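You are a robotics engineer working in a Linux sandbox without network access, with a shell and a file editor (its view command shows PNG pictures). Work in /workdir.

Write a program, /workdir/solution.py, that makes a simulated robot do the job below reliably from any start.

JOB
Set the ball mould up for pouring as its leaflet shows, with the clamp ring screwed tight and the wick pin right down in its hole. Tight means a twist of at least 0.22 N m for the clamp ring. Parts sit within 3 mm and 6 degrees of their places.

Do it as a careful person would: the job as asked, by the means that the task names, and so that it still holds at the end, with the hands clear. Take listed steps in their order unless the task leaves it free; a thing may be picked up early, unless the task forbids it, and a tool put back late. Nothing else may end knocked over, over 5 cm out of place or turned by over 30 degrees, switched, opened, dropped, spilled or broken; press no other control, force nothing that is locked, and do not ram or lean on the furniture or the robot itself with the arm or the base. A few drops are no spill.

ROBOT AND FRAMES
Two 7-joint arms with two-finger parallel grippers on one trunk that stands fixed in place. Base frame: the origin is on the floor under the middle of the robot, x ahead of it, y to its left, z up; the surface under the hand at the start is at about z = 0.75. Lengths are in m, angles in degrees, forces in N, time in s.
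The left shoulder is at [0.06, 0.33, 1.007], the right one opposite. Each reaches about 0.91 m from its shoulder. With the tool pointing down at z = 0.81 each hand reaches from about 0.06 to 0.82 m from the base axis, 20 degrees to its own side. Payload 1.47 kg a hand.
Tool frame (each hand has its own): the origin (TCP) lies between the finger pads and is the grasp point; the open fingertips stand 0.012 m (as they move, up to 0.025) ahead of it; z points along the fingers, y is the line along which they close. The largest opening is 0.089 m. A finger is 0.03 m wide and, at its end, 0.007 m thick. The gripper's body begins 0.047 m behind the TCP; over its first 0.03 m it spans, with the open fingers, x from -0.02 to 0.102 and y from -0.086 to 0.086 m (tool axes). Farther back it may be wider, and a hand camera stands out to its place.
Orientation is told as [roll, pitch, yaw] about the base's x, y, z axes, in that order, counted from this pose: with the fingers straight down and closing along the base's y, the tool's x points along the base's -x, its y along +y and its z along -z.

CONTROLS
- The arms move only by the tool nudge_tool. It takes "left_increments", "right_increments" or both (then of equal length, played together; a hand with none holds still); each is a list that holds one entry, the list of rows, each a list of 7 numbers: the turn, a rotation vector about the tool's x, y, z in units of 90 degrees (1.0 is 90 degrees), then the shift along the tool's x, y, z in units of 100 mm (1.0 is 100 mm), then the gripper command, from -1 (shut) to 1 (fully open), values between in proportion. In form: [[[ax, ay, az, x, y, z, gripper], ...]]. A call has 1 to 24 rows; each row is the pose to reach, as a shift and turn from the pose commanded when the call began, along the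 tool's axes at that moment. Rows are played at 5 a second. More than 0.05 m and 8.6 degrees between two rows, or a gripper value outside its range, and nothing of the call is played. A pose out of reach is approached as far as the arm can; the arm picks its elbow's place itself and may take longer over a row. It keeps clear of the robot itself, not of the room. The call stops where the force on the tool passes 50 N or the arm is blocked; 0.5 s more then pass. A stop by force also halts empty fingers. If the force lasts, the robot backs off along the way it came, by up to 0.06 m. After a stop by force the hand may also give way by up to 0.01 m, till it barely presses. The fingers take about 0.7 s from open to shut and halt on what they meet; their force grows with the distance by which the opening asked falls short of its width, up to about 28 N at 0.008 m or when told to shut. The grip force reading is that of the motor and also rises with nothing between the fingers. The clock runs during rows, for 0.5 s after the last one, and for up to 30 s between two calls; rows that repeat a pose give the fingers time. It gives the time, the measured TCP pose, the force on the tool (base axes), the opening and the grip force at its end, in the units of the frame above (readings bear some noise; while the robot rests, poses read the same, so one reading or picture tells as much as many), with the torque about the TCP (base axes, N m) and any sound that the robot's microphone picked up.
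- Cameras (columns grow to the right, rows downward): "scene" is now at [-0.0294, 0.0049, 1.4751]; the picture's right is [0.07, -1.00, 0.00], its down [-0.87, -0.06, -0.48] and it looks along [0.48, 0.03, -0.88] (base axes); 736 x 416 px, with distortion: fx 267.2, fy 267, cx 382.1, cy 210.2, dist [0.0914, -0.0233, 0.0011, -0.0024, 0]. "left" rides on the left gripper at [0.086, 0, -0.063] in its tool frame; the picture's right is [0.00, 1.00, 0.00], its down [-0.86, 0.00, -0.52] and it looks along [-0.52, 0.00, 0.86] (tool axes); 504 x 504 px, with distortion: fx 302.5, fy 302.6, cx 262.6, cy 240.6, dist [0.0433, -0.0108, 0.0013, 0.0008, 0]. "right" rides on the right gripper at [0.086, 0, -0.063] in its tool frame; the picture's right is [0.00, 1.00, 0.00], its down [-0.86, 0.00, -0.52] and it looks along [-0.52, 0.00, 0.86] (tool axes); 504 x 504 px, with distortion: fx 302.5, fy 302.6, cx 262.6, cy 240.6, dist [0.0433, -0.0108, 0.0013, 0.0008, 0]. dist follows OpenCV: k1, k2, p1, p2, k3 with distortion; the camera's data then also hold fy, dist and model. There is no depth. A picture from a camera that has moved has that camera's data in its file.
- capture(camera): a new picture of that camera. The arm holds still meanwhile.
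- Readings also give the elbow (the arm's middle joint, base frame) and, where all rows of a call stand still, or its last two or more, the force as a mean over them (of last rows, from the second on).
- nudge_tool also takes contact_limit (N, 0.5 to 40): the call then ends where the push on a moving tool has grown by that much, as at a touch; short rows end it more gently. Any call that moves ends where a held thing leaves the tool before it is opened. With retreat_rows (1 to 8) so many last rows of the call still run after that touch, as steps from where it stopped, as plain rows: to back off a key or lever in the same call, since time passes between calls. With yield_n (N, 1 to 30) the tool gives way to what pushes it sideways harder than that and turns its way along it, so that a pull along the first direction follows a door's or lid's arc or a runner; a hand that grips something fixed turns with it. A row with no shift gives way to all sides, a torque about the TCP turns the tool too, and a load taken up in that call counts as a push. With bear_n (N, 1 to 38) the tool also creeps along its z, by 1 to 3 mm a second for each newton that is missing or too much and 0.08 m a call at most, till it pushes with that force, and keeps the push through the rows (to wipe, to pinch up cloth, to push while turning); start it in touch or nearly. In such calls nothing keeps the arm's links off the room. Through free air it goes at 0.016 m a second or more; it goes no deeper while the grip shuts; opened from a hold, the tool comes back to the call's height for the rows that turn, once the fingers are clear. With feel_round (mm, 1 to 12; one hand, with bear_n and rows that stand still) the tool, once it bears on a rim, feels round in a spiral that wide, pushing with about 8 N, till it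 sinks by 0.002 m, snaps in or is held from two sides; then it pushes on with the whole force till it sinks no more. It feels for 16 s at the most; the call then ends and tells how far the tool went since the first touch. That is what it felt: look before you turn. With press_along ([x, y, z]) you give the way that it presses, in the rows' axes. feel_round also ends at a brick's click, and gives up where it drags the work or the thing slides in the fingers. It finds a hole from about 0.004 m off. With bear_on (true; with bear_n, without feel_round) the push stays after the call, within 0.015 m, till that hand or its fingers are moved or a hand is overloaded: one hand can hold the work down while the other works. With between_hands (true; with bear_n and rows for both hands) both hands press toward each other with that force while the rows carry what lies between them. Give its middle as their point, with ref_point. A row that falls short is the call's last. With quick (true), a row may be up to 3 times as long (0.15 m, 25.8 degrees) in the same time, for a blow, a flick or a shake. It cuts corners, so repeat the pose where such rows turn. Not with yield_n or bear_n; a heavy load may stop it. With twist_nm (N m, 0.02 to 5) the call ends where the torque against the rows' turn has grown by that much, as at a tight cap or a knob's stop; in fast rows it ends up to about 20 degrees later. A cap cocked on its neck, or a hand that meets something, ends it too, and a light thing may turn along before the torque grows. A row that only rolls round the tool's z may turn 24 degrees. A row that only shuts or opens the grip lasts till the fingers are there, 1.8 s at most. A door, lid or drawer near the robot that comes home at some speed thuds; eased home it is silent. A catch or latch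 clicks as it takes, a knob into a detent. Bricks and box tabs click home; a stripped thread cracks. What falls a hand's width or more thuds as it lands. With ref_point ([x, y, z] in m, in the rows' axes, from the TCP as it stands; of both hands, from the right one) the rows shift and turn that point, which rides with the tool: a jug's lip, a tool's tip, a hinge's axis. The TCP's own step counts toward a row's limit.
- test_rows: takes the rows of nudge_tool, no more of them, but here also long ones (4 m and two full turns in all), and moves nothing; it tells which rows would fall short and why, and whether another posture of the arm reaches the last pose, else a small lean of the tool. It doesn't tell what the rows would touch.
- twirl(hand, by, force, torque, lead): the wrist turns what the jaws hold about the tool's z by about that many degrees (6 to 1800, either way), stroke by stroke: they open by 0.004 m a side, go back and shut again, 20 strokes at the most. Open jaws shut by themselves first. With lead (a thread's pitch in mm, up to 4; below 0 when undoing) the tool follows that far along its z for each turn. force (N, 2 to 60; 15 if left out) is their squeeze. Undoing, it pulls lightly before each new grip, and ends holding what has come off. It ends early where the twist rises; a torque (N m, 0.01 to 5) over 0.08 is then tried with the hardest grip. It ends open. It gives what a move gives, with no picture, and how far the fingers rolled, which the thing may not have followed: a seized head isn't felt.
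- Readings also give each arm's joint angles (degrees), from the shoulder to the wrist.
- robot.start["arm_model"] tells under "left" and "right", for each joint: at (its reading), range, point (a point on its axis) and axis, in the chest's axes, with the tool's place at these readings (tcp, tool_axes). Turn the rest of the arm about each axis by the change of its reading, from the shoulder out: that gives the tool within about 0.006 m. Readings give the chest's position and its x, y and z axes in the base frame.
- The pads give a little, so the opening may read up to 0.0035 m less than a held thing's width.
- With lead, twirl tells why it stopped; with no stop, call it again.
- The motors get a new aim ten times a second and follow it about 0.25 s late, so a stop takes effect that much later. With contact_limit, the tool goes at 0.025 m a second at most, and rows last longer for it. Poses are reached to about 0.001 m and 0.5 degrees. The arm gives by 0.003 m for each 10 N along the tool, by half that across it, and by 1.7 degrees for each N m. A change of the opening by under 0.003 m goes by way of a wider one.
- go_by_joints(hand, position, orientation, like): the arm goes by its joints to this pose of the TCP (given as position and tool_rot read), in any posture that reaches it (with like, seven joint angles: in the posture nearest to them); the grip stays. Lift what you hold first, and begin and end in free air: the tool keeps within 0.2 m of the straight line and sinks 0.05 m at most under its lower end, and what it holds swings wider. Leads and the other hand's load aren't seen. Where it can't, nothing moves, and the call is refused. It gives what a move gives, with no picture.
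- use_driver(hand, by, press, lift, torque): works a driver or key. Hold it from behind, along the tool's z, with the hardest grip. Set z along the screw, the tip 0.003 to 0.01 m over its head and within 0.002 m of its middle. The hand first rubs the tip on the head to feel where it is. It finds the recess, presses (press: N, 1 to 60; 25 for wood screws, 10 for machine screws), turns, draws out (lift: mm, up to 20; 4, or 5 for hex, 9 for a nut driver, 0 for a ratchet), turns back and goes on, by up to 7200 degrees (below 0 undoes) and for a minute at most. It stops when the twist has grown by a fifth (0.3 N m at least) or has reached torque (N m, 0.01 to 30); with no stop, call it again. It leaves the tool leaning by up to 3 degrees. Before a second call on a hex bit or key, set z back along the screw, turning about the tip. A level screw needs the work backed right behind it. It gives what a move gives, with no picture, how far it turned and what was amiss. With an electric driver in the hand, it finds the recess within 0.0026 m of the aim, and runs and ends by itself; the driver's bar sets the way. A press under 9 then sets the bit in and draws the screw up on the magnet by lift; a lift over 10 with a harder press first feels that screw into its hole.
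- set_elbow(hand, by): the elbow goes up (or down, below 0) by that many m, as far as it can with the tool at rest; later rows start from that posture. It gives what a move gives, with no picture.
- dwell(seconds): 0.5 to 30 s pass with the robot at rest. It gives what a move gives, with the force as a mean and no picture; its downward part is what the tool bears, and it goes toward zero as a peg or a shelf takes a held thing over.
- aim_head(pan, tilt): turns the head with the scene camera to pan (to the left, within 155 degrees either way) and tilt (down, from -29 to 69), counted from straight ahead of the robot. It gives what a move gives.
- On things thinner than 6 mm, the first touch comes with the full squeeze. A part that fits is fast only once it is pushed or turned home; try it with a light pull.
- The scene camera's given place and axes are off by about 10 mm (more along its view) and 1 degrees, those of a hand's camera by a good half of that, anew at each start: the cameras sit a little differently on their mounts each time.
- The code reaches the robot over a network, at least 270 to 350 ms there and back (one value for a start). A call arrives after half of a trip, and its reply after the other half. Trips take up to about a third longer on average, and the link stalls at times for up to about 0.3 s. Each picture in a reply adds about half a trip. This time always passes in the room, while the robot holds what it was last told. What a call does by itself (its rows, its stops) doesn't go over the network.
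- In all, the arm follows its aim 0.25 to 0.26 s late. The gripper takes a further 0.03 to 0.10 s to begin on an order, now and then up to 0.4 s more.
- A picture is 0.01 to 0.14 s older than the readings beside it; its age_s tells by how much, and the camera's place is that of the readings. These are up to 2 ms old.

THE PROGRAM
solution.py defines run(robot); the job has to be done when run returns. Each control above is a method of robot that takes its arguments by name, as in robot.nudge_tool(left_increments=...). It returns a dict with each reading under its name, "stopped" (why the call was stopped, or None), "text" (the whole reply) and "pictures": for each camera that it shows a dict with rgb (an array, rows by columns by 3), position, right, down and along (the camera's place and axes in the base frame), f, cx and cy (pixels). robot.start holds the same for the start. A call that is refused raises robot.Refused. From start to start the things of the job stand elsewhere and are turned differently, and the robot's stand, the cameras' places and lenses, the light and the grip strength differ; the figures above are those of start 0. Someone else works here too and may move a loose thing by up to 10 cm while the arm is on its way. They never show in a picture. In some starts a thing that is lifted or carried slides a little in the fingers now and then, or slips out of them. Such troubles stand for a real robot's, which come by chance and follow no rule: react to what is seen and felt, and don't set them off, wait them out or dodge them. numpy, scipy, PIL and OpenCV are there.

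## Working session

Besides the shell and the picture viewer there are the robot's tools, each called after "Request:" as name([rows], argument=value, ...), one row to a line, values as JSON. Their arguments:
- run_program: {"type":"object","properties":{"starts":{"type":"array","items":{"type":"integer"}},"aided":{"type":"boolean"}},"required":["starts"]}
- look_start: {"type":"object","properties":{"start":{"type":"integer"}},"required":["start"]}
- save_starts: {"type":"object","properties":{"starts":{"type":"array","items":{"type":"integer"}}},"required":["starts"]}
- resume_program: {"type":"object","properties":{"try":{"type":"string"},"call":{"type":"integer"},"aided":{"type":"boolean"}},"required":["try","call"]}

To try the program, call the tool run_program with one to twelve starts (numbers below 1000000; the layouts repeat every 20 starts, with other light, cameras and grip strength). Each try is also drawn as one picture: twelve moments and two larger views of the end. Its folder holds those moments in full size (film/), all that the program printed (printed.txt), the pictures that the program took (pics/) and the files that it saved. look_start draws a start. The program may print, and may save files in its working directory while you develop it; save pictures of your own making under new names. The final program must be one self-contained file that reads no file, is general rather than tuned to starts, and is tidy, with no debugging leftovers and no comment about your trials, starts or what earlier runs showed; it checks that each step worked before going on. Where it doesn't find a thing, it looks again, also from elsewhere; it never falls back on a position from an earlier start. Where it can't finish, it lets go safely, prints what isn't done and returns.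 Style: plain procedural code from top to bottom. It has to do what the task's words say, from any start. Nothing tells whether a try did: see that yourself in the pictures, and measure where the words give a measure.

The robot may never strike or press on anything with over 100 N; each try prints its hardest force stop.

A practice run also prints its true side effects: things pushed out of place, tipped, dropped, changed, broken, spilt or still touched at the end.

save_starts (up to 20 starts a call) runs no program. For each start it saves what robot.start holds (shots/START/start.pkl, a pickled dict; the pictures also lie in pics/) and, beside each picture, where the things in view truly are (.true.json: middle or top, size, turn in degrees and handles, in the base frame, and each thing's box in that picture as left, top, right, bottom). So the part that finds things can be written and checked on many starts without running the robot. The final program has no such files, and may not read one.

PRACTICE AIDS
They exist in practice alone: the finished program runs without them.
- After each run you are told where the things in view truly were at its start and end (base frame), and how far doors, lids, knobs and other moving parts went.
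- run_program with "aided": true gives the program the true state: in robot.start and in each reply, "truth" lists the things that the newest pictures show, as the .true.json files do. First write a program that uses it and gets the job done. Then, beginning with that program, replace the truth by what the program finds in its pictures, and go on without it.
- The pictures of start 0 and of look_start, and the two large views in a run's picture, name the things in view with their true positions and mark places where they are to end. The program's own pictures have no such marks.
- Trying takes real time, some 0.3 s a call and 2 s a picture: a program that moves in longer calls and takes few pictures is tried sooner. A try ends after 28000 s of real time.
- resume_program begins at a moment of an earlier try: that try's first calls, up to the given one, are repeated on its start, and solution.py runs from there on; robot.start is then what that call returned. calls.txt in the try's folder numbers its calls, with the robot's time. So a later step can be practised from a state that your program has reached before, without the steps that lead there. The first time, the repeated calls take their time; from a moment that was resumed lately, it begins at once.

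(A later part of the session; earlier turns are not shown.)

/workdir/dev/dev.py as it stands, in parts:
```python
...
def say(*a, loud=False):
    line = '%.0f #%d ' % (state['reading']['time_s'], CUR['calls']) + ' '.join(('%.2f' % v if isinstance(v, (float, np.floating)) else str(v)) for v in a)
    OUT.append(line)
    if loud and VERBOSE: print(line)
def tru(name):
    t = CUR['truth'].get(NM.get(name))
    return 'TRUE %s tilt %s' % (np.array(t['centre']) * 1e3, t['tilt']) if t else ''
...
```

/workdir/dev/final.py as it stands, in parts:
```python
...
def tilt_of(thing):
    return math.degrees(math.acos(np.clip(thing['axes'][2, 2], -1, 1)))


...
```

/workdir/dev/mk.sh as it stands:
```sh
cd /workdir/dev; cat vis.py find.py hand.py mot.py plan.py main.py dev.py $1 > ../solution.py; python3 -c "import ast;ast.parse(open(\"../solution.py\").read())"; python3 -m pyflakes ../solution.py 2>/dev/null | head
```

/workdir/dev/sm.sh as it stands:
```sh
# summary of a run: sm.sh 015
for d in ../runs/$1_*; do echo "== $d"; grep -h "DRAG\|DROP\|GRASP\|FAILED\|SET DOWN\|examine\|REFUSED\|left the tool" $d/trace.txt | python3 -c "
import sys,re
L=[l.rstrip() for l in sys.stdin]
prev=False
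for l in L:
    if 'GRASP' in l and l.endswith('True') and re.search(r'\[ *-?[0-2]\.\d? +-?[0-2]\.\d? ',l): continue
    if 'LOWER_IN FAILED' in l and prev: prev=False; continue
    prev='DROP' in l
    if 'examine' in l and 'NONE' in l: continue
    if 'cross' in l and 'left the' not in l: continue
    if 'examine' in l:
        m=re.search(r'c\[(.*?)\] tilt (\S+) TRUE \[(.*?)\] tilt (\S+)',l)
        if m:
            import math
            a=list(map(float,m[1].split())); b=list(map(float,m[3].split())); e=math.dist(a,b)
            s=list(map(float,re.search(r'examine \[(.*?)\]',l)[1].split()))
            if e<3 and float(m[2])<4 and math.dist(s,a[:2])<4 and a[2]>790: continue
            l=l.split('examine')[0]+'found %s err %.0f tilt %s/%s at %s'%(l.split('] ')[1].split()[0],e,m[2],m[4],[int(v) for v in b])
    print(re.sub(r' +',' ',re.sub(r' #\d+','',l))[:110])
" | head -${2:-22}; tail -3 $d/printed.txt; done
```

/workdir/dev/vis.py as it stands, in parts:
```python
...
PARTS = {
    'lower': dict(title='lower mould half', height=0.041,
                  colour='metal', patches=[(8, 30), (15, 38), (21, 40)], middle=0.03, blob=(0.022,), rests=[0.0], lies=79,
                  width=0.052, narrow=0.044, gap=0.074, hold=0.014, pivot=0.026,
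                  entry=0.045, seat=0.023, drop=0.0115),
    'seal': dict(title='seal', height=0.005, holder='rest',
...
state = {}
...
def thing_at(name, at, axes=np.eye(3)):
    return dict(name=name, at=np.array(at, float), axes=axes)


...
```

Request:
run_program(starts=[28,29,31,32,33,46], aided=true)

```text
start 28: the program ran to its end; ended at 574 s after 228 calls; force stops 0; side effects: none; picture: runs/023_start28/film.png
truly, at the start (base frame, m): lower mould half middle [0.634, 0.259, 0.77], turned -39.0 degrees; upper mould half middle [0.472, -0.049, 0.774], turned -11.0 degrees; mould seal middle [0.405, 0.126, 0.77], turned 56.0 degrees; wick pin middle [0.62, 0.021, 0.807], turned 118.0 degrees; clamp ring middle [0.355, 0.031, 0.767], turned 102.0 degrees; wooden star middle [0.46, 0.455, 0.808], turned -90.0 degrees; advent candle middle [0.54, 0.455, 0.808], turned 90.0 degrees; star block middle [0.5, 0.455, 0.765], turned -90.0 degrees; seal rest middle [0.405, 0.126, 0.761], turned 56.0 degrees; candle cup middle [0.41, 0.592, 0.778], turned 90.0 degrees; pin block middle [0.621, 0.021, 0.767], turned -61.0 degrees; candle cup middle [0.41, 0.644, 0.778], turned 90.0 degrees; stepped holder middle [0.57, 0.67, 0.786], turned -90.0 degrees; cup block middle [0.41, 0.67, 0.761], turned -90.0 degrees
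truly, at the end (base frame, m): upper mould half middle [0.56, 0.11, 0.832], turned 6.0 degrees; wick pin middle [0.559, 0.11, 0.826], turned 117.0 degrees; clamp ring middle [0.56, 0.11, 0.803], turned 121.0 degrees; wooden star middle [0.46, 0.455, 0.808], turned -90.0 degrees; candle cup middle [0.41, 0.592, 0.778], turned 90.0 degrees; advent candle middle [0.54, 0.455, 0.808], turned 90.0 degrees; star block middle [0.5, 0.455, 0.765], turned -90.0 degrees; candle cup middle [0.41, 0.644, 0.778], turned 90.0 degrees; seal rest middle [0.405, 0.125, 0.761], turned 57.0 degrees; cup block middle [0.41, 0.67, 0.761], turned -90.0 degrees; candle cup middle [0.41, 0.696, 0.778], turned 90.0 degrees
The mould is set up.

start 29: the program ran to its end; ended at 644 s after 251 calls; force stops 0; side effects: none; picture: runs/023_start29/film.png
truly, at the start (base frame, m): lower mould half middle [0.351, -0.023, 0.77], turned 32.0 degrees; upper mould half middle [0.576, -0.166, 0.774], turned 137.0 degrees; mould seal middle [0.341, 0.094, 0.77], turned 101.0 degrees; wick pin middle [0.482, -0.116, 0.807], turned 126.0 degrees; clamp ring middle [0.304, -0.171, 0.767], turned 57.0 degrees; seal rest middle [0.341, 0.094, 0.761], turned 101.0 degrees; pin block middle [0.483, -0.116, 0.767], turned -54.0 degrees; wooden star middle [0.36, 0.355, 0.808], turned -90.0 degrees; ball mould leaflet middle [0.653, 0.106, 0.883], turned -94.0 degrees; advent candle middle [0.44, 0.355, 0.808], turned 90.0 degrees; star block middle [0.4, 0.355, 0.765], turned -90.0 degrees; dish ring middle [0.61, -0.52, 0.768], turned -70.0 degrees
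truly, at the end (base frame, m): upper mould half middle [0.46, 0.01, 0.832], turned 135.0 degrees; wick pin middle [0.46, 0.01, 0.826], turned 128.0 degrees; clamp ring middle [0.46, 0.01, 0.803], turned 58.0 degrees; wooden star middle [0.36, 0.355, 0.808], turned -90.0 degrees; candle cup middle [0.31, 0.492, 0.778], turned 90.0 degrees; advent candle middle [0.44, 0.355, 0.808], turned 90.0 degrees; candle cup middle [0.31, 0.544, 0.778], turned 90.0 degrees; star block middle [0.4, 0.355, 0.765], turned -90.0 degrees; candle cup middle [0.31, 0.596, 0.778], turned 90.0 degrees; cup block middle [0.31, 0.57, 0.761], turned -90.0 degrees; stepped holder middle [0.47, 0.57, 0.786], turned -90.0 degrees; candle cup middle [0.31, 0.648, 0.778], turned 90.0 degrees; seal rest middle [0.341, 0.095, 0.761], turned 102.0 degrees
The mould is set up.

start 31: the program ran to its end; ended at 567 s after 236 calls; force stops 0; side effects: none; picture: runs/023_start31/film.png
truly, at the start (base frame, m): lower mould half middle [0.527, 0.046, 0.77], turned 105.0 degrees; upper mould half middle [0.354, 0.119, 0.774], turned -127.0 degrees; mould seal middle [0.506, 0.135, 0.77], turned 101.0 degrees; wick pin middle [0.426, -0.124, 0.807], turned 113.0 degrees; clamp ring middle [0.303, -0.017, 0.767], turned -55.0 degrees; pin block middle [0.427, -0.125, 0.767], turned -67.0 degrees; wooden star middle [0.36, 0.355, 0.808], turned -90.0 degrees; advent candle middle [0.44, 0.355, 0.808], turned 90.0 degrees; star block middle [0.4, 0.355, 0.765], turned -90.0 degrees; seal rest middle [0.506, 0.135, 0.761], turned 101.0 degrees; candle cup middle [0.31, 0.492, 0.778], turned 90.0 degrees; ball mould leaflet middle [0.734, 0.032, 0.883], turned -76.0 degrees
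truly, at the end (base frame, m): upper mould half middle [0.46, 0.01, 0.832], turned -125.0 degrees; wick pin middle [0.462, 0.01, 0.826], turned 124.0 degrees; clamp ring middle [0.46, 0.01, 0.803], turned -48.0 degrees; wooden star middle [0.36, 0.355, 0.808], turned -90.0 degrees; candle cup middle [0.31, 0.492, 0.778], turned 90.0 degrees; advent candle middle [0.44, 0.355, 0.808], turned 90.0 degrees; candle cup middle [0.31, 0.544, 0.778], turned 90.0 degrees; star block middle [0.4, 0.355, 0.765], turned -90.0 degrees; candle cup middle [0.31, 0.596, 0.778], turned 90.0 degrees; cup block middle [0.31, 0.57, 0.761], turned -90.0 degrees; stepped holder middle [0.47, 0.57, 0.786], turned -90.0 degrees; candle cup middle [0.31, 0.648, 0.778], turned 90.0 degrees; pin block middle [0.426, -0.125, 0.767], turned -67.0 degrees
The mould is set up.

start 32: the program ran to its end; ended at 529 s after 223 calls; force stops 0; side effects: none; picture: runs/023_start32/film.png
truly, at the start (base frame, m): lower mould half middle [0.446, 0.204, 0.77], turned -84.0 degrees; upper mould half middle [0.407, 0.087, 0.774], turned -35.0 degrees; mould seal middle [0.558, 0.208, 0.77], turned 103.0 degrees; wick pin middle [0.473, -0.067, 0.807], turned 63.0 degrees; clamp ring middle [0.378, -0.048, 0.767], turned 31.0 degrees; pin block middle [0.473, -0.068, 0.767], turned -117.0 degrees; wooden star middle [0.46, 0.405, 0.808], turned -90.0 degrees; advent candle middle [0.54, 0.405, 0.808], turned 90.0 degrees; seal rest middle [0.558, 0.208, 0.761], turned 103.0 degrees; star block middle [0.5, 0.405, 0.765], turned -90.0 degrees; candle cup middle [0.41, 0.542, 0.778], turned 90.0 degrees
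truly, at the end (base frame, m): lower mould half middle [0.56, 0.06, 0.793], turned -107.0 degrees; upper mould half middle [0.56, 0.06, 0.832], turned -34.0 degrees; wick pin middle [0.56, 0.06, 0.826], turned 75.0 degrees; clamp ring middle [0.56, 0.06, 0.803], turned 16.0 degrees; wooden star middle [0.46, 0.405, 0.808], turned -90.0 degrees; candle cup middle [0.41, 0.542, 0.778], turned 90.0 degrees; advent candle middle [0.54, 0.405, 0.808], turned 90.0 degrees; candle cup middle [0.41, 0.594, 0.778], turned 90.0 degrees; star block middle [0.5, 0.405, 0.765], turned -90.0 degrees; cup block middle [0.41, 0.62, 0.761], turned -90.0 degrees; candle cup middle [0.41, 0.646, 0.778], turned 90.0 degrees; candle cup middle [0.41, 0.698, 0.778], turned 90.0 degrees
The mould is set up.

start 33: the program ran to its end; ended at 552 s after 234 calls; force stops 0; side effects: none; picture: runs/023_start33/film.png
truly, at the start (base frame, m): lower mould half middle [0.499, 0.241, 0.77], turned 80.0 degrees; upper mould half middle [0.447, 0.013, 0.774], turned 78.0 degrees; mould seal middle [0.516, 0.142, 0.77], turned 58.0 degrees; wick pin middle [0.544, -0.161, 0.807], turned 112.0 degrees; clamp ring middle [0.4, -0.108, 0.767], turned -31.0 degrees; wooden star middle [0.46, 0.355, 0.808], turned -90.0 degrees; pin block middle [0.545, -0.161, 0.767], turned -68.0 degrees; seal rest middle [0.516, 0.142, 0.761], turned 58.0 degrees; advent candle middle [0.54, 0.355, 0.808], turned 90.0 degrees; star block middle [0.5, 0.355, 0.765], turned -90.0 degrees
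truly, at the end (base frame, m): upper mould half middle [0.56, 0.01, 0.832], turned 84.0 degrees; wick pin middle [0.56, 0.012, 0.826], turned 129.0 degrees; clamp ring middle [0.56, 0.01, 0.803], turned -55.0 degrees; wooden star middle [0.46, 0.355, 0.808], turned -90.0 degrees; candle cup middle [0.41, 0.492, 0.778], turned 90.0 degrees; candle cup middle [0.41, 0.544, 0.778], turned 90.0 degrees; advent candle middle [0.54, 0.355, 0.808], turned 90.0 degrees; candle cup middle [0.41, 0.596, 0.778], turned 90.0 degrees; cup block middle [0.41, 0.57, 0.761], turned -90.0 degrees; star block middle [0.5, 0.355, 0.765], turned -90.0 degrees; candle cup middle [0.41, 0.648, 0.778], turned 90.0 degrees; stepped holder middle [0.57, 0.57, 0.786], turned -90.0 degrees
The mould is set up.

start 46: the program ran to its end; ended at 541 s after 231 calls; force stops 0; side effects: none; picture: runs/023_start46/film.png
truly, at the start (base frame, m): lower mould half middle [0.513, -0.04, 0.77], turned 50.0 degrees; upper mould half middle [0.501, 0.063, 0.774], turned -129.0 degrees; mould seal middle [0.636, 0.126, 0.77], turned 66.0 degrees; wick pin middle [0.582, -0.111, 0.807], turned 25.0 degrees; clamp ring middle [0.461, -0.145, 0.767], turned -104.0 degrees; pin block middle [0.581, -0.112, 0.767], turned -155.0 degrees; seal rest middle [0.636, 0.126, 0.761], turned 66.0 degrees; dish ring middle [0.382, -0.481, 0.768], turned -115.0 degrees; ring rest middle [0.382, -0.481, 0.757], turned -135.0 degrees; warmer leg middle [0.509, -0.538, 0.81], turned 45.0 degrees; warmer leg middle [0.474, -0.573, 0.81], turned 45.0 degrees
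truly, at the end (base frame, m): lower mould half middle [0.651, 0.0, 0.793], turned 67.0 degrees; upper mould half middle [0.651, 0.0, 0.832], turned -129.0 degrees; wick pin middle [0.651, 0.001, 0.826], turned -43.0 degrees; clamp ring middle [0.651, 0.0, 0.803], turned -98.0 degrees; dish ring middle [0.382, -0.481, 0.768], turned -115.0 degrees; ring rest middle [0.382, -0.481, 0.757], turned -135.0 degrees; warmer leg middle [0.474, -0.573, 0.81], turned 45.0 degrees; warmer leg middle [0.509, -0.538, 0.81], turned 45.0 degrees; leg block middle [0.474, -0.573, 0.761], turned -135.0 degrees
The mould is set up.
```

```bash
cd /workdir/dev; sh sm.sh 023; grep -h "twirl" ../runs/023_*/trace.txt | cut -c1-230
```

```text
== ../runs/023_start28
The mould is set up.
== ../runs/023_start29
225 PICK FAILED upper (52, 52, 89)
303 found upper err 1 tilt 0.0/0 at [633, -197, 774]
The mould is set up.
== ../runs/023_start31
562 found pin err 2 tilt 1.5/2 at [462, 10, 826]
The mould is set up.
== ../runs/023_start32
The mould is set up.
== ../runs/023_start33
The mould is set up.
== ../runs/023_start46
460 GRASP pin right [ -1.5 12.3 -10.9] 0.09 cost 2 True
The mould is set up.
392 #181    twirl  left ['turn_ring', 'assemble'] [559.2 110.1 824.2] [0.2, 0.1, 6.3] F [0.9, -0.5, 0.0] w 74.00 | None 900.00 
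453 #182    twirl  left ['turn_ring', 'assemble'] [559.5 109.6 823.5] [0.0, 0.1, 42.6] F [-0.1, -0.1, -0.1] w 74.30 | the twist at the wrist rose to the torque asked for 178.00 
477 #183    twirl  left ['turn_ring', 'assemble'] [559.9 110.1 822.7] [0.1, 0.0, 42.2] F [0.5, 0.0, -0.5] w 73.20 | the twist at the wrist rose to the torque asked for 0.00 
466 #203    twirl  left ['turn_ring', 'assemble'] [460.2  10.1 825.3] [0.1, 0.1, -18.8] F [0.2, -0.6, 0.1] w 74.00 | None 910.00 
525 #204    twirl  left ['turn_ring', 'assemble'] [459.8  10.2 825.3] [0.0, -0.3, 25.8] F [-0.4, 0.2, -0.6] w 74.50 | the twist at the wrist rose to the torque asked for 168.00 
549 #205    twirl  left ['turn_ring', 'assemble'] [460.7  10.4 824.4] [0.2, -0.3, 24.8] F [0.5, 0.4, -0.3] w 73.10 | the twist at the wrist rose to the torque asked for 0.00 
355 #173    twirl  left ['turn_ring', 'assemble'] [460.2  10.1 825.2] [0.2, -0.2, -18.9] F [0.0, 0.1, -0.3] w 73.90 | None 910.00 
414 #174    twirl  left ['turn_ring', 'assemble'] [459.2   9.6 824.8] [-0.1, -0.6, 32.9] F [-0.5, 0.3, -0.8] w 74.70 | the twist at the wrist rose to the torque asked for 161.00 
438 #175    twirl  left ['turn_ring', 'assemble'] [459.4  10.  823.8] [0.0, -0.6, 31.9] F [0.3, -0.3, -0.5] w 73.20 | the twist at the wrist rose to the torque asked for 0.00 
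348 #175    twirl  left ['turn_ring', 'assemble'] [560.1  60.2 824.7] [0.5, -0.2, 1.2] F [0.1, -0.2, 0.6] w 74.70 | None 900.00 
407 #176    twirl  left ['turn_ring', 'assemble'] [558.7  60.  823.8] [0.2, -0.3, 7.0] F [0.5, -0.6, -0.5] w 74.50 | the twist at the wrist rose to the torque asked for 185.00 
433 #177    twirl  left ['turn_ring', 'assemble'] [559.1  60.1 823.8] [0.2, -0.2, 5.1] F [-1.1, 0.2, -0.6] w 73.00 | the twist at the wrist rose to the torque asked for 0.00 
354 #181    twirl  left ['turn_ring', 'assemble'] [560.2  10.2 825.1] [-0.3, -0.5, -33.4] F [0.9, 0.3, 0.0] w 73.10 | None 1110.00 
424 #182    twirl  left ['turn_ring', 'assemble'] [560.   10.3 825.4] [0.2, 0.2, 135.7] F [-0.3, -0.5, 0.1] w 73.10 | the twist at the wrist rose to the torque asked for 11.00 
443 #183    twirl  left ['turn_ring', 'assemble'] [560.2  10.1 825.3] [0.1, 0.2, 136.2] F [0.6, -0.1, -0.2] w 73.10 | the twist at the wrist rose to the torque asked for 0.00 
349 #180    twirl  left ['turn_ring', 'assemble'] [649.5  -0.2 825.7] [0.3, -0.7, 0.8] F [-0.6, -0.4, -0.4] w 73.40 | None 900.00 
409 #181    twirl  left ['turn_ring', 'assemble'] [651.3   0.4 824.8] [-0.1, -0.6, 42.6] F [0.3, 0.6, 0.7] w 74.00 | the twist at the wrist rose to the torque asked for 156.00 
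434 #182    twirl  left ['turn_ring', 'assemble'] [651.7   0.7 824.3] [0.1, -0.7, 41.9] F [-0.8, 0.8, 0.1] w 74.00 | the twist at the wrist rose to the torque asked for 1.00 
```

View /workdir/runs/023_start46/film.png

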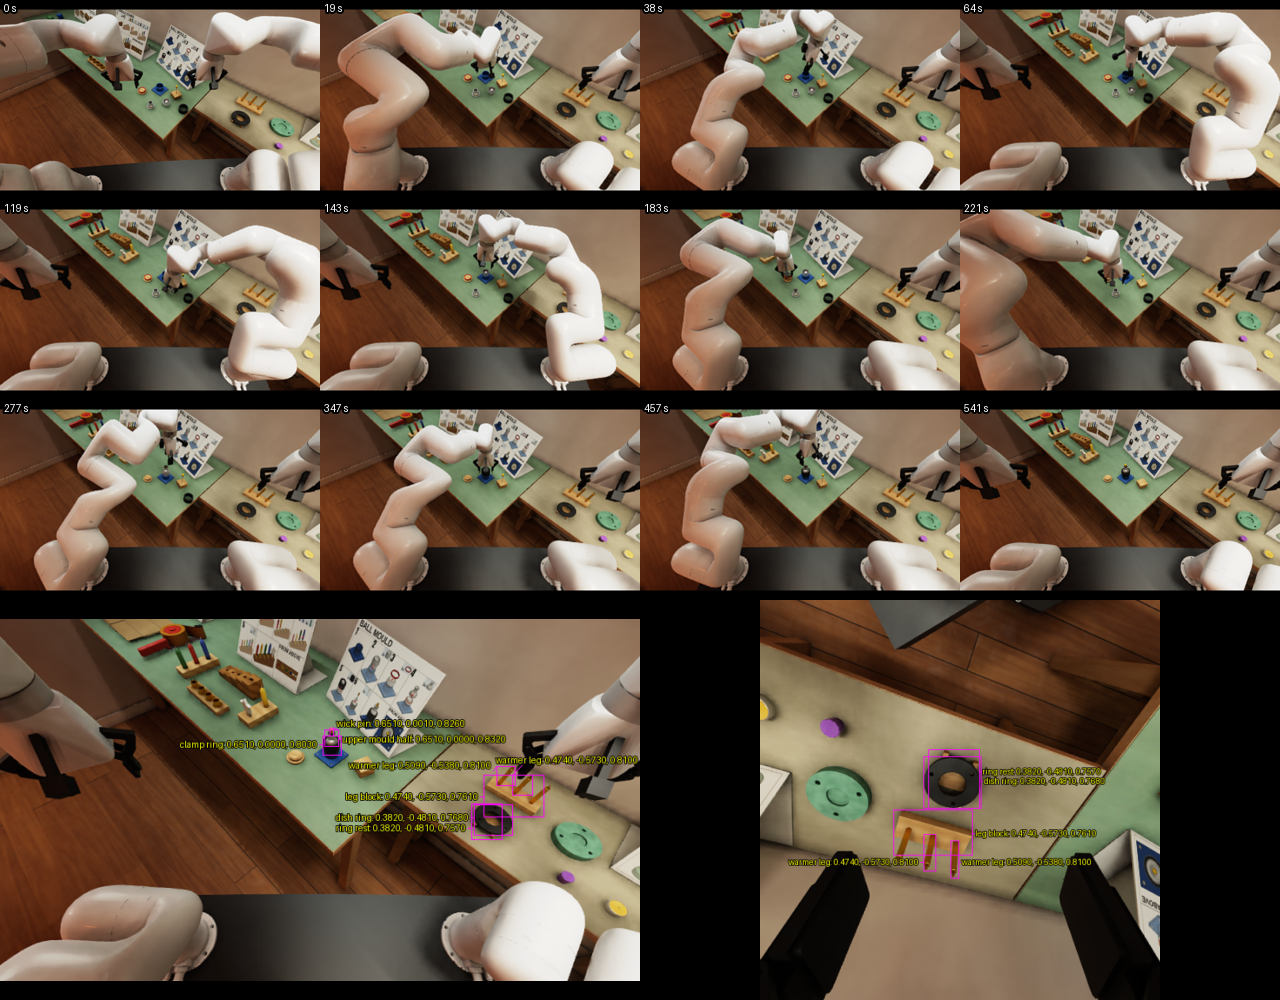

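```bash
cd /workdir; ls runs | tail -22; grep -n "not holding\|left the tool\|examine\|REL" runs/021_start22/trace.txt | head -20 | cut -c1-220; sed -n 60,100p runs/021_start22/calls.txt | cut -c1-120
```

```text
017_start11
017_start2
017_start8
018_start0
018_start10
018_start13
018_start19
019_start10
019_start13
019_start14
019_start16
020_start16
021_start22
021_start26
022_start22
022_start27
023_start28
023_start29
023_start31
023_start32
023_start33
023_start46
19:120 #52   REL lower mould half [ 1.3  0.6 15.4] 0 -> [-65.4 -46.7  94.9] 180 w 32.00 ['cross', 'travel', 'see_load']
20:120 #52    nudge_tool  right ['cross', 'travel'] [508.6 119.4 864.4] [0.1, -0.5, 13.8] F [1.2, -1.1, 0.3] w 32.00 | the held thing left the tool  
23:123 #52   not holding ['lower_in', 'transfer'] 32.00 [508.1 119.7 864.6]  []
25:123 #52   not holding ['transfer', 'assemble'] 32.00 [508.1 119.7 864.6]  []
28:138 #61   examine [508.2 119.7] NONE TRUE [584.  90. 770.] tilt 180
30:175 #68   cross False right ['take_turn', 'examine', 'search'] [ 280. -400. 1080.] [-1.9  0.  -5.2] [  25.  -57.  -23.  137.  -19.   96. -146.]
34:189 #75   examine [582.7  90. ] lower c[585.2  89.3 769.6] tilt 179.1 TRUE [584.  90. 770.] tilt 180
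39:240 #91   REL lower mould half [11.3  1.5 23.2] 180 -> [ 75.1  -0.9 101.3] 180 w 31.80 ['cross', 'travel', 'set_down']
40:240 #91    nudge_tool  left ['cross', 'travel'] [579.   95.6 896. ] [-2.5, -36.0, -19.1] F [-0.6, 0.7, 0.2] w 31.80 | the held thing left the tool  
42:243 #91   not holding ['set_down', 'transfer'] 31.80 [579.6  95.2 895.9]  []
46:258 #100   examine [588.9  91. ] NONE TRUE [576.  91. 770.] tilt 180
50:295 #112   examine [640.9 243. ] NONE TRUE [576.  91. 770.] tilt 180
53:327 #118   examine [460.   10.6] NONE TRUE [576.  91. 770.] tilt 180
55:361 #127   cross False left ['take_turn', 'examine', 'search'] [ 280.  400. 1080.] [-0.4 -0.9 -4.7] [  18.  -54.  -20.  137.  -16.   95. -150.]
59:374 #134   examine [624.  -61.4] NONE TRUE [576.  91. 770.] tilt 180
63:409 #142   examine [596.  206.6] NONE TRUE [576.  91. 770.] tilt 180
66:454 #153   cross False right ['take_turn', 'examine', 'search'] [ 280. -400. 1080.] [ 2.3 -2.3 -2.6] [  18.  -53.  -20.  136.  -16.   95. -151.]
70:465 #160   examine [588.9  91. ] NONE TRUE [576.  91. 770.] tilt 180
74:508 #172   examine [640.9 243. ] NONE TRUE [576.  91. 770.] tilt 180
77:540 #178   examine [460.   10.6] NONE TRUE [576.  91. 770.] tilt 180
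60 137.6 s nudge_tool
61 137.9 s capture
62 165.0 s nudge_tool
63 165.3 s capture
64 167.2 s nudge_tool
65 167.6 s capture
66 169.2 s nudge_tool
67 169.6 s capture
68 174.6 s nudge_tool
69 180.1 s go_by_joints
70 182.6 s nudge_tool
71 182.9 s capture
72 186.1 s nudge_tool
73 186.4 s capture
74 189.3 s nudge_tool
75 189.6 s capture
76 219.8 s nudge_tool
77 221.5 s nudge_tool
78 221.9 s capture
79 225.3 s nudge_tool
80 226.5 s nudge_tool
81 227.8 s nudge_tool
82 229.1 s nudge_tool
83 229.5 s capture
84 232.8 s nudge_tool
85 233.1 s capture
86 234.7 s nudge_tool
87 235.9 s nudge_tool
88 237.2 s nudge_tool
89 238.9 s nudge_tool
90 240.3 s nudge_tool
91 243.3 s nudge_tool
92 245.0 s nudge_tool
93 247.8 s nudge_tool
94 249.7 s nudge_tool
95 251.8 s nudge_tool
96 252.1 s capture
97 255.0 s nudge_tool
98 255.3 s capture
99 258.1 s nudge_tool
100 258.4 s capture
```

Request:
resume_program(try="021_start22", call=52, aided=true)

```text
start 22: the program ran to its end; ended at 698 s after 238 calls; force stops 0; side effects: none; picture: runs/024_start22/film.png
truly, at the start (base frame, m): lower mould half middle [0.528, 0.172, 0.77], turned -151.0 degrees; upper mould half middle [0.354, 0.058, 0.774], turned -167.0 degrees; mould seal middle [0.413, 0.149, 0.77], turned 94.0 degrees; wick pin middle [0.387, -0.112, 0.807], turned 65.0 degrees; clamp ring middle [0.26, -0.146, 0.767], turned -100.0 degrees; wooden star middle [0.36, 0.355, 0.808], turned -90.0 degrees; advent candle middle [0.44, 0.355, 0.808], turned 90.0 degrees; seal rest middle [0.413, 0.149, 0.761], turned 94.0 degrees; star block middle [0.4, 0.355, 0.765], turned -90.0 degrees; pin block middle [0.388, -0.113, 0.767], turned -115.0 degrees; ball mould leaflet middle [0.711, 0.041, 0.883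], turned -84.0 degrees; candle cup middle [0.31, 0.492, 0.778], turned 90.0 degrees; stepped holder middle [0.47, 0.57, 0.786], turned -90.0 degrees
truly, at the end (base frame, m): upper mould half middle [0.46, 0.01, 0.832], turned -177.0 degrees; wick pin middle [0.46, 0.01, 0.826], turned 80.0 degrees; clamp ring middle [0.46, 0.01, 0.803], turned -94.0 degrees; wooden star middle [0.36, 0.355, 0.808], turned -90.0 degrees; candle cup middle [0.31, 0.492, 0.778], turned 90.0 degrees; advent candle middle [0.44, 0.355, 0.808], turned 90.0 degrees; candle cup middle [0.31, 0.544, 0.778], turned 90.0 degrees; star block middle [0.4, 0.355, 0.765], turned -90.0 degrees; candle cup middle [0.31, 0.596, 0.778], turned 90.0 degrees; cup block middle [0.31, 0.57, 0.761], turned -90.0 degrees; stepped holder middle [0.47, 0.57, 0.786], turned -90.0 degrees; candle cup middle [0.31, 0.648, 0.778], turned 90.0 degrees; seal rest middle [0.414, 0.148, 0.761], turned 95.0 degrees; pin block middle [0.386, -0.112, 0.767], turned -116.0 degrees
The mould is set up.
```

```bash
cd /workdir/dev; sh sm.sh 024 40; head -50 ../runs/024_start22/trace.txt | cut -c1-200
```

```text
== ../runs/024_start22
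The mould is set up.
130 #3   cross False right ['survey', 'run', 'run'] [ 280. -400. 1080.] [ 0.1 -1.   4.2] [  29.  -57.  -25.  135.  -21.   99. -143.]
131 #5   leaflets [(array([605.8,  21.6]), 4), (array([707.9, 342.3]), 88)]
131 #6    go_by_joints  left ['make_ready', 'take_turn'] [ 390.1  160.2 1059.6] [0.3, 0.2, -0.2] F [0.8, 1.0, -0.2] w 88.90 | None  [  47.  -22.  -16.  122.   -6.   79. -147.]
142 #9   cross False left ['view_from', 'view_down', 'calibrate_hand'] [ 497.1  131.  1029.7] [-2.4  1.2  3.2] [  45.    4.  -22.  101.    3.   80. -158.]
148 #13   cross False left ['view_from', 'calibrate_hand', 'survey'] [426.9 -39.  900. ] [ 2.3 -3.3 -1.1] [  45.   22.    0.   98.    1.   70. -175.]
151 #15   cross False left ['view_from', 'calibrate_hand', 'survey'] [446.9  81.  900. ] [ 1.6 -2.1 -3. ] [ -74.   16.  106.  139.  -25.   33. -170.]
160 #20   cal (array([-10.8,  -1.5,  -0.9,  -3.3,  -2.1,   8.5]), array([461.2,   9.7, 750. ]), 0.8)
167 #23    go_by_joints  right ['make_ready', 'take_turn'] [ 390.  -160.9 1060. ] [-0.1, -0.1, 0.1] F [0.1, -1.1, 0.0] w 88.80 | None  [  48.  -22.  -17.  123.   -6.   79. -147.]
192 #37   cal (array([ 1.8,  4.6, -4. ,  1.1, -2.2, -0.9]), array([460.1,  10.5, 750.3]), 0.8)
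192 #37   leaflets [(array([615.3,  26.9]), 6), (array([545.3, 360.4]), 88)]
192 #37     find_upright lower c[519.6 183.4 770.5] tilt 0.0 0.63 TRUE [519. 184. 770.] tilt 0
192 #37     find_upright seal c[414.5 148.3 770.5] tilt 0.0 0.74 TRUE [413. 149. 770.] tilt 0
192 #37     find_upright upper c[354.3  58.6 774. ] tilt 0.0 0.70 TRUE [354.  58. 774.] tilt 0
192 #37     find_upright ring c[ 260.6 -147.   767.5] tilt 0.0 0.72 TRUE [ 260. -146.  767.] tilt 0
192 #37     find_upright pin c[ 386.9 -111.5  807. ] tilt 0.8 0.74 TRUE [ 387. -112.  807.] tilt 1
192 #37 GRASP lower right [ 0.  0. 20.] 0.03 cost 0 True
223 #38   cross True right ['pick', 'transfer', 'assemble'] [519.6 183.4 876. ] [-0.5  0.6 -1.6] [-120.  -54.  156.   55.   20.   75. -160.]
227 #39   cross True right ['travel', 'pick', 'transfer'] [ 390. -160. 1060.] [ 1.9 -0.7 -1. ] [-112.   26.  147.  122.  -14.   80. -140.]
227 #40    go_by_joints  right ['make_ready', 'travel'] [ 390.4 -160.2 1059.9] [-0.2, -0.2, -0.2] F [-0.5, -0.2, -0.3] w 88.70 | None  [  47.  -22.  -16.  122.   -6.   79. -146.]
237 #43   settle lower c[518.8 184.3 770.5] tilt 0.0 0.77 TRUE [519. 184. 770.] tilt 0
240 #45   settle lower c[519.2 184.3 770.5] tilt 0.0 0.73 TRUE [519. 184. 770.] tilt 0
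247 #50   settle lower c[519.1 184.4 770.5] tilt 0.0 0.59 TRUE [519. 184. 770.] tilt 0
258 #56     in hand lower c[461.9  10.3 829.3] tilt 0.3 0.71
258 #56   see lower c[461.9  10.3 829.3] tilt 0.3 was lower c[461.9  10.3 829.3] tilt 0.3 TRUE [461.  10. 829.] tilt 0
272 #65    nudge_tool  right ['move', 'lower_in'] [460.4  10.2 815.5] [-0.2, 0.2, 0.7] F [0.3, 0.0, -0.8] w 51.90 | the force on the tool changed by as much as was asked  
288 #74     find_on_stand lower c[459.6  10.4 794. ] tilt 0.1 0.79 TRUE [460.  10. 794.] tilt 0
288 #74   examine [460.1  10.5] lower c[459.6  10.4 794. ] tilt 0.1 TRUE [460.  10. 794.] tilt 0
288 #74 GRASP seal right [ 0.  0. 20.] 0.00 cost 1 True
297 #77   settle seal c[413.5 149.3 770.5] tilt 0.0 0.79 TRUE [413. 149. 770.] tilt 0
301 #80   settle seal c[413.6 149.2 770.5] tilt 0.0 0.76 TRUE [413. 149. 770.] tilt 0
304 #82   settle seal c[413.9 149.3 770.5] tilt 0.0 0.61 TRUE [413. 149. 770.] tilt 0
317 #90     in hand seal c[458.4  10.9 832.7] tilt 0.2 0.75
317 #90   see seal c[458.4  10.9 832.7] tilt 0.2 was seal c[458.4  10.9 832.7] tilt 0.2 TRUE [458.  11. 833.] tilt 0
330 #99    nudge_tool  right ['move', 'lower_in'] [462.3  10.9 828.4] [0.2, 0.1, 0.3] F [0.5, -0.1, 0.3] w 49.80 | the force on the tool changed by as much as was asked  
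347 #108     find_on_stand seal c[459.9  10.8 805.1] tilt 0.4 0.75 TRUE [460.  10. 806.] tilt 0
347 #108   examine [460.1  10.5] seal c[459.9  10.8 805.1] tilt 0.4 TRUE [460.  10. 806.] tilt 0
347 #108 GRASP upper right [ 0.  0. 20.] 0.05 cost 0 True
355 #111   settle upper c[354.6  58.7 774. ] tilt 0.0 0.89 TRUE [354.  58. 774.] tilt 0
358 #113   settle upper c[354.9  58.8 774. ] tilt 0.0 0.89 TRUE [354.  58. 774.] tilt 0
364 #117   settle upper c[355.1  58.8 774. ] tilt 0.0 0.71 TRUE [354.  58. 774.] tilt 0
373 #122     in hand upper c[460.6  10.9 852.9] tilt 0.4 0.80
373 #122   see upper c[460.6  10.9 852.9] tilt 0.4 was upper c[460.6  10.9 852.9] tilt 0.4 TRUE [460.  10. 853.] tilt 0
384 #129    nudge_tool  right ['move', 'lower_in'] [460.7  10.3 861.7] [0.0, -0.3, 10.3] F [0.1, -0.3, 0.1] w 29.40 | the force on the tool changed by as much as was asked  
400 #138     find_on_stand upper c[459.8  10.4 832.9] tilt 0.1 0.89 TRUE [460.  10. 832.] tilt 0
400 #138   examine [460.1  10.5] upper c[459.8  10.4 832.9] tilt 0.1 TRUE [460.  10. 832.] tilt 0
400 #138 GRASP ring left [  0.   0. -40.] 0.02 cost 0 True
405 #140    go_by_joints  left ['make_ready', 'take_turn'] [ 390.4  159.2 1060.6] [-0.1, 0.2, 0.0] F [0.0, -0.2, -0.1] w 88.90 | None  [  47.  -22.  -17.  122.   -6.   79. -147.]
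415 #143   settle ring c[ 260.8 -146.9  767.5] tilt 0.0 0.80 TRUE [ 260. -146.  767.] tilt 0
418 #145   settle ring c[ 261.  -147.1  767.5] tilt 0.0 0.69 TRUE [ 260. -146.  767.] tilt 0
422 #147   settle ring c[ 260.9 -147.   767.5] tilt 0.0 0.63 TRUE [ 260. -146.  767.] tilt 0
```

```bash
cd /workdir/dev; cat > tr2.py <<'E'
def TROUBLE(robot):
    todo = {'lower': 4, 'ring': 4}
    mode = {}
    def flip(t):
        return thing_at(t['name'], t['at'] + t['axes'][:, 2] * PARTS[t['name']]['height'], t['axes'] @ np.diag([1., -1, -1]))
    real_t, real_s, real_o = globals()['transfer'], globals()['settle'], globals()['onward_cost']
    def settle2(thing, cams, reach):
        if mode.get('on') == thing['name']:
            t, s = real_s(flip(thing), cams, reach)
            return flip(t), s
        return real_s(thing, cams, reach)
    def transfer2(thing):
        n = thing['name']
        if tilt_of(thing) > 135: 
            if todo.get(n): say('=== DROP upside down now', n, tru(n))
            todo[n] = 0
        if todo.get(n):
            todo[n] -= 1
            mode['on'] = n
            real_t(flip(thing))
            state['unchecked'] = False
            mode.clear()
        else:
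            real_t(thing)
    globals()['transfer'], globals()['settle'] = transfer2, settle2
E
sh mk.sh tr2.py
```

```text
(no output)
```

Request:
run_program(starts=[1,4,10], aided=true)

```text
start 1: the program ran to its end; ended at 1083 s after 419 calls; force stops 0; side effects: none; picture: runs/025_start1/film.png
truly, at the start (base frame, m): lower mould half middle [0.352, 0.097, 0.77], turned 75.0 degrees; upper mould half middle [0.443, -0.013, 0.774], turned -118.0 degrees; mould seal middle [0.587, 0.074, 0.77], turned 117.0 degrees; wick pin middle [0.6, -0.192, 0.807], turned 77.0 degrees; clamp ring middle [0.415, -0.143, 0.767], turned 167.0 degrees; pin block middle [0.601, -0.193, 0.767], turned -103.0 degrees; wooden star middle [0.46, 0.305, 0.808], turned -90.0 degrees; advent candle middle [0.54, 0.305, 0.808], turned 90.0 degrees; seal rest middle [0.587, 0.074, 0.761], turned 117.0 degrees; star block middle [0.5, 0.305, 0.765], turned -90.0 degrees; dish ring middle [0.71, -0.57, 0.768], turned -70.0 degrees; ring rest middle [0.71, -0.57, 0.757], turned -90.0 degrees; candle cup middle [0.41, 0.442, 0.778], turned 90.0 degrees
truly, at the end (base frame, m): lower mould half middle [0.56, -0.04, 0.793], turned 44.0 degrees; upper mould half middle [0.56, -0.04, 0.832], turned -129.0 degrees; mould seal middle [0.56, -0.04, 0.805], turned 165.0 degrees; wick pin middle [0.562, -0.039, 0.826], turned 97.0 degrees; clamp ring middle [0.56, -0.04, 0.803], turned 126.0 degrees; candle cup middle [0.41, 0.442, 0.778], turned 90.0 degrees; wooden star middle [0.46, 0.305, 0.808], turned -90.0 degrees; candle cup middle [0.41, 0.494, 0.778], turned 90.0 degrees; candle cup middle [0.41, 0.546, 0.778], turned 90.0 degrees; cup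 block middle [0.41, 0.52, 0.761], turned -90.0 degrees; candle cup middle [0.41, 0.598, 0.778], turned 90.0 degrees; advent candle middle [0.54, 0.305, 0.808], turned 90.0 degrees; star block middle [0.5, 0.305, 0.765], turned -90.0 degrees; stepped holder middle [0.57, 0.52, 0.786], turned -90.0 degrees
The mould is set up.

start 4: the program ran to its end; ended at 1407 s after 506 calls; force stops 5, the hardest at 70 N; side effects: none; picture: runs/025_start4/film.png
truly, at the start (base frame, m): lower mould half middle [0.326, 0.282, 0.77], turned 159.0 degrees; upper mould half middle [0.54, 0.261, 0.774], turned 3.0 degrees; mould seal middle [0.332, 0.184, 0.77], turned 83.0 degrees; wick pin middle [0.521, 0.004, 0.807], turned 94.0 degrees; clamp ring middle [0.405, -0.023, 0.767], turned -126.0 degrees; advent candle middle [0.44, 0.455, 0.808], turned 90.0 degrees; wooden star middle [0.36, 0.455, 0.808], turned -90.0 degrees; star block middle [0.4, 0.455, 0.765], turned -90.0 degrees; stepped holder middle [0.47, 0.67, 0.786], turned -90.0 degrees; candle cup middle [0.31, 0.592, 0.778], turned 90.0 degrees; pin block middle [0.521, 0.003, 0.767], turned -86.0 degrees; candle cup middle [0.31, 0.644, 0.778], turned 90.0 degrees; cup block middle [0.31, 0.67, 0.761], turned -90.0 degrees; candle stairs leaflet middle [0.688, 0.67, 0.883], turned -90.0 degrees; ball mould leaflet middle [0.692, 0.189, 0.883], turned -90.0 degrees; seal rest middle [0.332, 0.184, 0.761], turned 83.0 degrees
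truly, at the end (base frame, m): upper mould half middle [0.46, 0.11, 0.832], turned -15.0 degrees; wick pin middle [0.46, 0.11, 0.826], turned 106.0 degrees; clamp ring middle [0.46, 0.11, 0.803], turned 1.0 degrees; wooden star middle [0.36, 0.455, 0.808], turned -90.0 degrees; advent candle middle [0.44, 0.455, 0.808], turned 90.0 degrees; star block middle [0.4, 0.455, 0.765], turned -90.0 degrees; candle cup middle [0.31, 0.592, 0.778], turned 90.0 degrees; candle cup middle [0.31, 0.644, 0.778], turned 90.0 degrees; seal rest middle [0.332, 0.184, 0.761], turned 83.0 degrees; cup block middle [0.31, 0.67, 0.761], turned -90.0 degrees; candle cup middle [0.31, 0.696, 0.778], turned 90.0 degrees; stepped holder middle [0.47, 0.67, 0.786], turned -90.0 degrees
The mould is set up.

start 10: the program ran to its end; ended at 1183 s after 443 calls; force stops 0; side effects: none; picture: runs/025_start10/film.png
truly, at the start (base frame, m): lower mould half middle [0.449, 0.045, 0.77], turned -173.0 degrees; upper mould half middle [0.492, -0.05, 0.774], turned 113.0 degrees; mould seal middle [0.711, 0.058, 0.77], turned 28.0 degrees; wick pin middle [0.416, -0.141, 0.807], turned 71.0 degrees; clamp ring middle [0.315, -0.063, 0.767], turned -125.0 degrees; pin block middle [0.416, -0.142, 0.767], turned -109.0 degrees; seal rest middle [0.711, 0.058, 0.761], turned 28.0 degrees; wooden star middle [0.753, 0.244, 0.808], turned -135.0 degrees; dish ring middle [0.311, -0.552, 0.768], turned -115.0 degrees; advent candle middle [0.81, 0.187, 0.808], turned 45.0 degrees; ring rest middle [0.311, -0.552, 0.757], turned -135.0 degrees; star block middle [0.781, 0.216, 0.765], turned -135.0 degrees
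truly, at the end (base frame, m): lower mould half middle [0.58, -0.071, 0.793], turned -158.0 degrees; upper mould half middle [0.58, -0.071, 0.832], turned 140.0 degrees; wick pin middle [0.58, -0.069, 0.826], turned 67.0 degrees; clamp ring middle [0.58, -0.071, 0.803], turned -179.0 degrees; dish ring middle [0.311, -0.552, 0.768], turned -115.0 degrees; ring rest middle [0.311, -0.552, 0.757], turned -135.0 degrees; warmer leg middle [0.438, -0.608, 0.81], turned 45.0 degrees; warmer leg middle [0.403, -0.644, 0.81], turned 45.0 degrees; leg block middle [0.403, -0.644, 0.761], turned -135.0 degrees; pin block middle [0.415, -0.141, 0.767], turned -109.0 degrees
The mould is set up.
```

```bash
cd /workdir/dev; sh sm.sh 025 50; grep -n "overload\|passed\|50 N\|blocked" ../runs/025_start4/trace.txt | cut -c1-260
```

```text
== ../runs/025_start1
67 GRASP lower right [ 0. -36. 30.] 0.00 cost 54 False
118 PICK FAILED lower (50, 66, 89)
127 found lower err 1 tilt 0.0/0 at [352, 98, 770]
127 GRASP lower right [ 0. -36. 0.] 0.00 cost 66 False
174 PICK FAILED lower (50, 66, 89)
183 found lower err 1 tilt 0.0/0 at [352, 98, 770]
183 GRASP lower right [ -0. -36. 60.] 0.00 cost 78 False
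233 PICK FAILED lower (66, 66, 89)
249 found lower err 1 tilt 0.0/0 at [352, 98, 770]
249 GRASP lower right [ 0. -36. -30.] 0.00 cost 90 False
302 PICK FAILED lower (50, 66, 89)
312 found lower err 1 tilt 0.0/0 at [353, 98, 770]
503 GRASP ring right [ 0. -36. -50.] 0.01 cost 55 False
538 SET DOWN ring c[461.5 -85.1 780.1] tilt 88.7 TRUE [463. -85. 780.] tilt 91 [0.0, 55.2, -68.0]
556 found ring err 1 tilt 90.0/90 at [477, -79, 780]
556 GRASP ring right [ 20.4 -11.3 -72.4] 0.02 cost 23 False
610 SET DOWN ring c[459.8 -82.7 777.4] tilt 23.6 TRUE [461. -83. 778.] tilt 156 [0.3, 54.6, -87.7]
628 found ring err 1 tilt 180.0/180 at [460, -80, 767]
628 === DROP upside down now ring TRUE [460. -80. 767.] tilt 180
628 GRASP ring right [ 0. -36. -20.] 0.01 cost 55 False
685 SET DOWN ring c[461.2 -83.4 779.2] tilt 89.1 TRUE [462. -84. 780.] tilt 90 [0.3, 55.0, -68.0]
702 found ring err 1 tilt 90.0/90 at [460, -85, 780]
743 GRASP ring right [ 20.4 -11.3 -72.6] 0.02 cost 20 False
778 SET DOWN ring c[459.6 -81.2 777.2] tilt 23.3 TRUE [460. -81. 778.] tilt 23 [-0.1, 54.9, -88.0]
797 found ring err 1 tilt 0.0/0 at [452, -84, 767]
The mould is set up.
== ../runs/025_start10
65 GRASP lower right [ 0. -36. -20.] 0.00 cost 54 False
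118 PICK FAILED lower (52, 66, 89)
128 found lower err 1 tilt 0.0/0 at [449, 45, 770]
128 GRASP lower right [ 0. -36. -50.] 0.00 cost 66 False
182 PICK FAILED lower (52, 66, 89)
192 found lower err 1 tilt 0.0/0 at [449, 45, 770]
192 GRASP lower right [ 0. -36. -80.] 0.00 cost 78 False
242 PICK FAILED lower (52, 66, 89)
253 found lower err 2 tilt 1.0/0 at [449, 45, 770]
253 GRASP lower right [ 0.2 -36. 27.8] 0.00 cost 90 False
303 PICK FAILED lower (51, 67, 89)
312 found lower err 1 tilt 0.0/0 at [449, 44, 770]
513 GRASP ring right [ 0. -36. -40.] 0.01 cost 55 False
547 SET DOWN ring c[535.1 26.7 780.2] tilt 89.1 TRUE [535. 26. 780.] tilt 91 [-0.1, 55.1, -163.5]
568 found ring err 1 tilt 90.0/90 at [534, 31, 780]
568 GRASP ring right [ 20.4 -11.3 -167.1] 0.02 cost 21 False
622 SET DOWN ring c[480.2 -29. 777.2] tilt 23.0 TRUE [480. -30. 778.] tilt 157 [0.2, 55.0, 145.8]
645 found ring err 2 tilt 180.0/180 at [483, -29, 767]
645 === DROP upside down now ring TRUE [483. -29. 767.] tilt 180
645 GRASP ring right [ 0. -36. -10.] 0.01 cost 55 False
714 SET DOWN ring c[535. 29. 779.7] tilt 89.3 TRUE [535. 28. 780.] tilt 90 [0.0, 54.9, -163.2]
735 found ring err 1 tilt 90.0/90 at [533, 34, 780]
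774 GRASP ring left [ 10.9 -23.6 -167.7] 0.02 cost 21 False
819 SET DOWN ring c[540.9 30.4 773.2] tilt 11.2 TRUE [541. 31. 773.] tilt 11 [0.1, 54.7, 48.0]
836 found ring err 1 tilt 0.0/0 at [540, 30, 767]
The mould is set up.
== ../runs/025_start4
96 GRASP lower right [ 0. -36. 0.] 0.00 cost 54 False
139 PICK FAILED lower (66, 66, 89)
159 found lower err 1 tilt 0.0/0 at [326, 282, 770]
159 GRASP lower right [ -0. -36. 40.] 0.00 cost 66 False
218 PICK FAILED lower (52, 67, 89)
238 found lower err 1 tilt 0.0/0 at [326, 283, 770]
238 GRASP lower right [ 0. -36. -30.] 0.00 cost 79 False
288 PICK FAILED lower (66, 66, 89)
320 found lower err 1 tilt 0.0/0 at [326, 283, 770]
320 GRASP lower left [ 0. -36. -170.] 0.00 cost 92 False
371 PICK FAILED lower (52, 66, 89)
385 found lower err 1 tilt 0.0/0 at [326, 283, 770]
425 PICK FAILED lower (74, 74, 89)
446 found lower err 1 tilt 0.0/0 at [326, 283, 770]
651 GRASP ring left [ 0. -36. -10.] 0.01 cost 55 False
695 SET DOWN ring c[495.2 213.7 780.8] tilt 89.4 TRUE [495. 214. 780.] tilt 90 [0.1, 54.8, 154.8]
728 found ring err 1 tilt 90.0/90 at [493, 208, 780]
728 GRASP ring left [ 20.4 11.3 159. ] 0.02 cost 33 False
786 SET DOWN ring c[441.4 213.5 783. ] tilt 47.2 TRUE [441. 214. 784.] tilt 133 [0.2, 54.8, 62.7]
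804 found ring err 1 tilt 180.0/180 at [451, 246, 767]
804 === DROP upside down now ring TRUE [451. 246. 767.] tilt 180
804 GRASP ring left [ 0. -36. -90.] 0.01 cost 57 False
852 PICK FAILED ring (82, 82, 89)
919 found ring err 1 tilt 180.0/180 at [397, 276, 767]
919 GRASP ring right [ 0. -36. -20.] 0.01 cost 56 False
995 REFUSED go_by_joints it found no way there; nothing moved ['make_ready', 'travel', 'set_down']
1007 SET DOWN ring c[374.2 34.4 779. ] tilt 88.7 TRUE [374. 34. 780.] tilt 89 [0.3, 55.2, 138.8]
1030 found ring err 1 tilt 90.0/90 at [370, 29, 780]
1071 GRASP ring right [-20.4 -11.3 143. ] 0.02 cost 23 False
1107 SET DOWN ring c[380.7 29.6 777. ] tilt 22.4 TRUE [380. 29. 778.] tilt 22 [0.1, 55.6, -81.5]
1125 found ring err 1 tilt 0.0/0 at [382, 29, 767]
The mould is set up.
48:308 #113    nudge_tool  left ['cross', 'travel'] [327.2 274.8 949.5] [3.1, 5.4, 57.2] F [3.4, -2.3, 0.3] w 88.40 | the force on the tool passed its limit at 70 N (the readings are from after the stop) (hand on the other arm); the comm  
60:377 #133    nudge_tool  left ['cross', 'travel'] [305.8 273.9 923.1] [2.7, 0.9, 7.9] F [-0.4, -0.5, 0.5] w 88.90 | the force on the tool passed its limit at 54 N (the readings are from after the stop) (hand on the other arm); the comma  
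63:383 #137    nudge_tool  left ['cross', 'travel'] [327.3 276.9 957.1] [2.5, 5.0, 56.3] F [2.3, 0.9, 0.6] w 89.00 | the force on the tool passed its limit at 68 N (the readings are from after the stop) (hand on the other arm); the comm  
81:440 #159    nudge_tool  left ['cross', 'make_ready'] [328.6 270.2 938.3] [-2.0, 3.2, 47.7] F [0.8, 2.4, 0.6] w 88.90 | the force on the tool passed its limit at 50 N (the readings are from after the stop) (hand on the other arm); the comma  
84:443 #162    nudge_tool  left ['cross', 'travel'] [331.4 278.6 967.2] [-0.9, 4.0, 89.4] F [1.5, 0.9, 0.8] w 88.80 | the force on the tool passed its limit at 66 N (the readings are from after the stop) (hand on the other arm); the comm  
```

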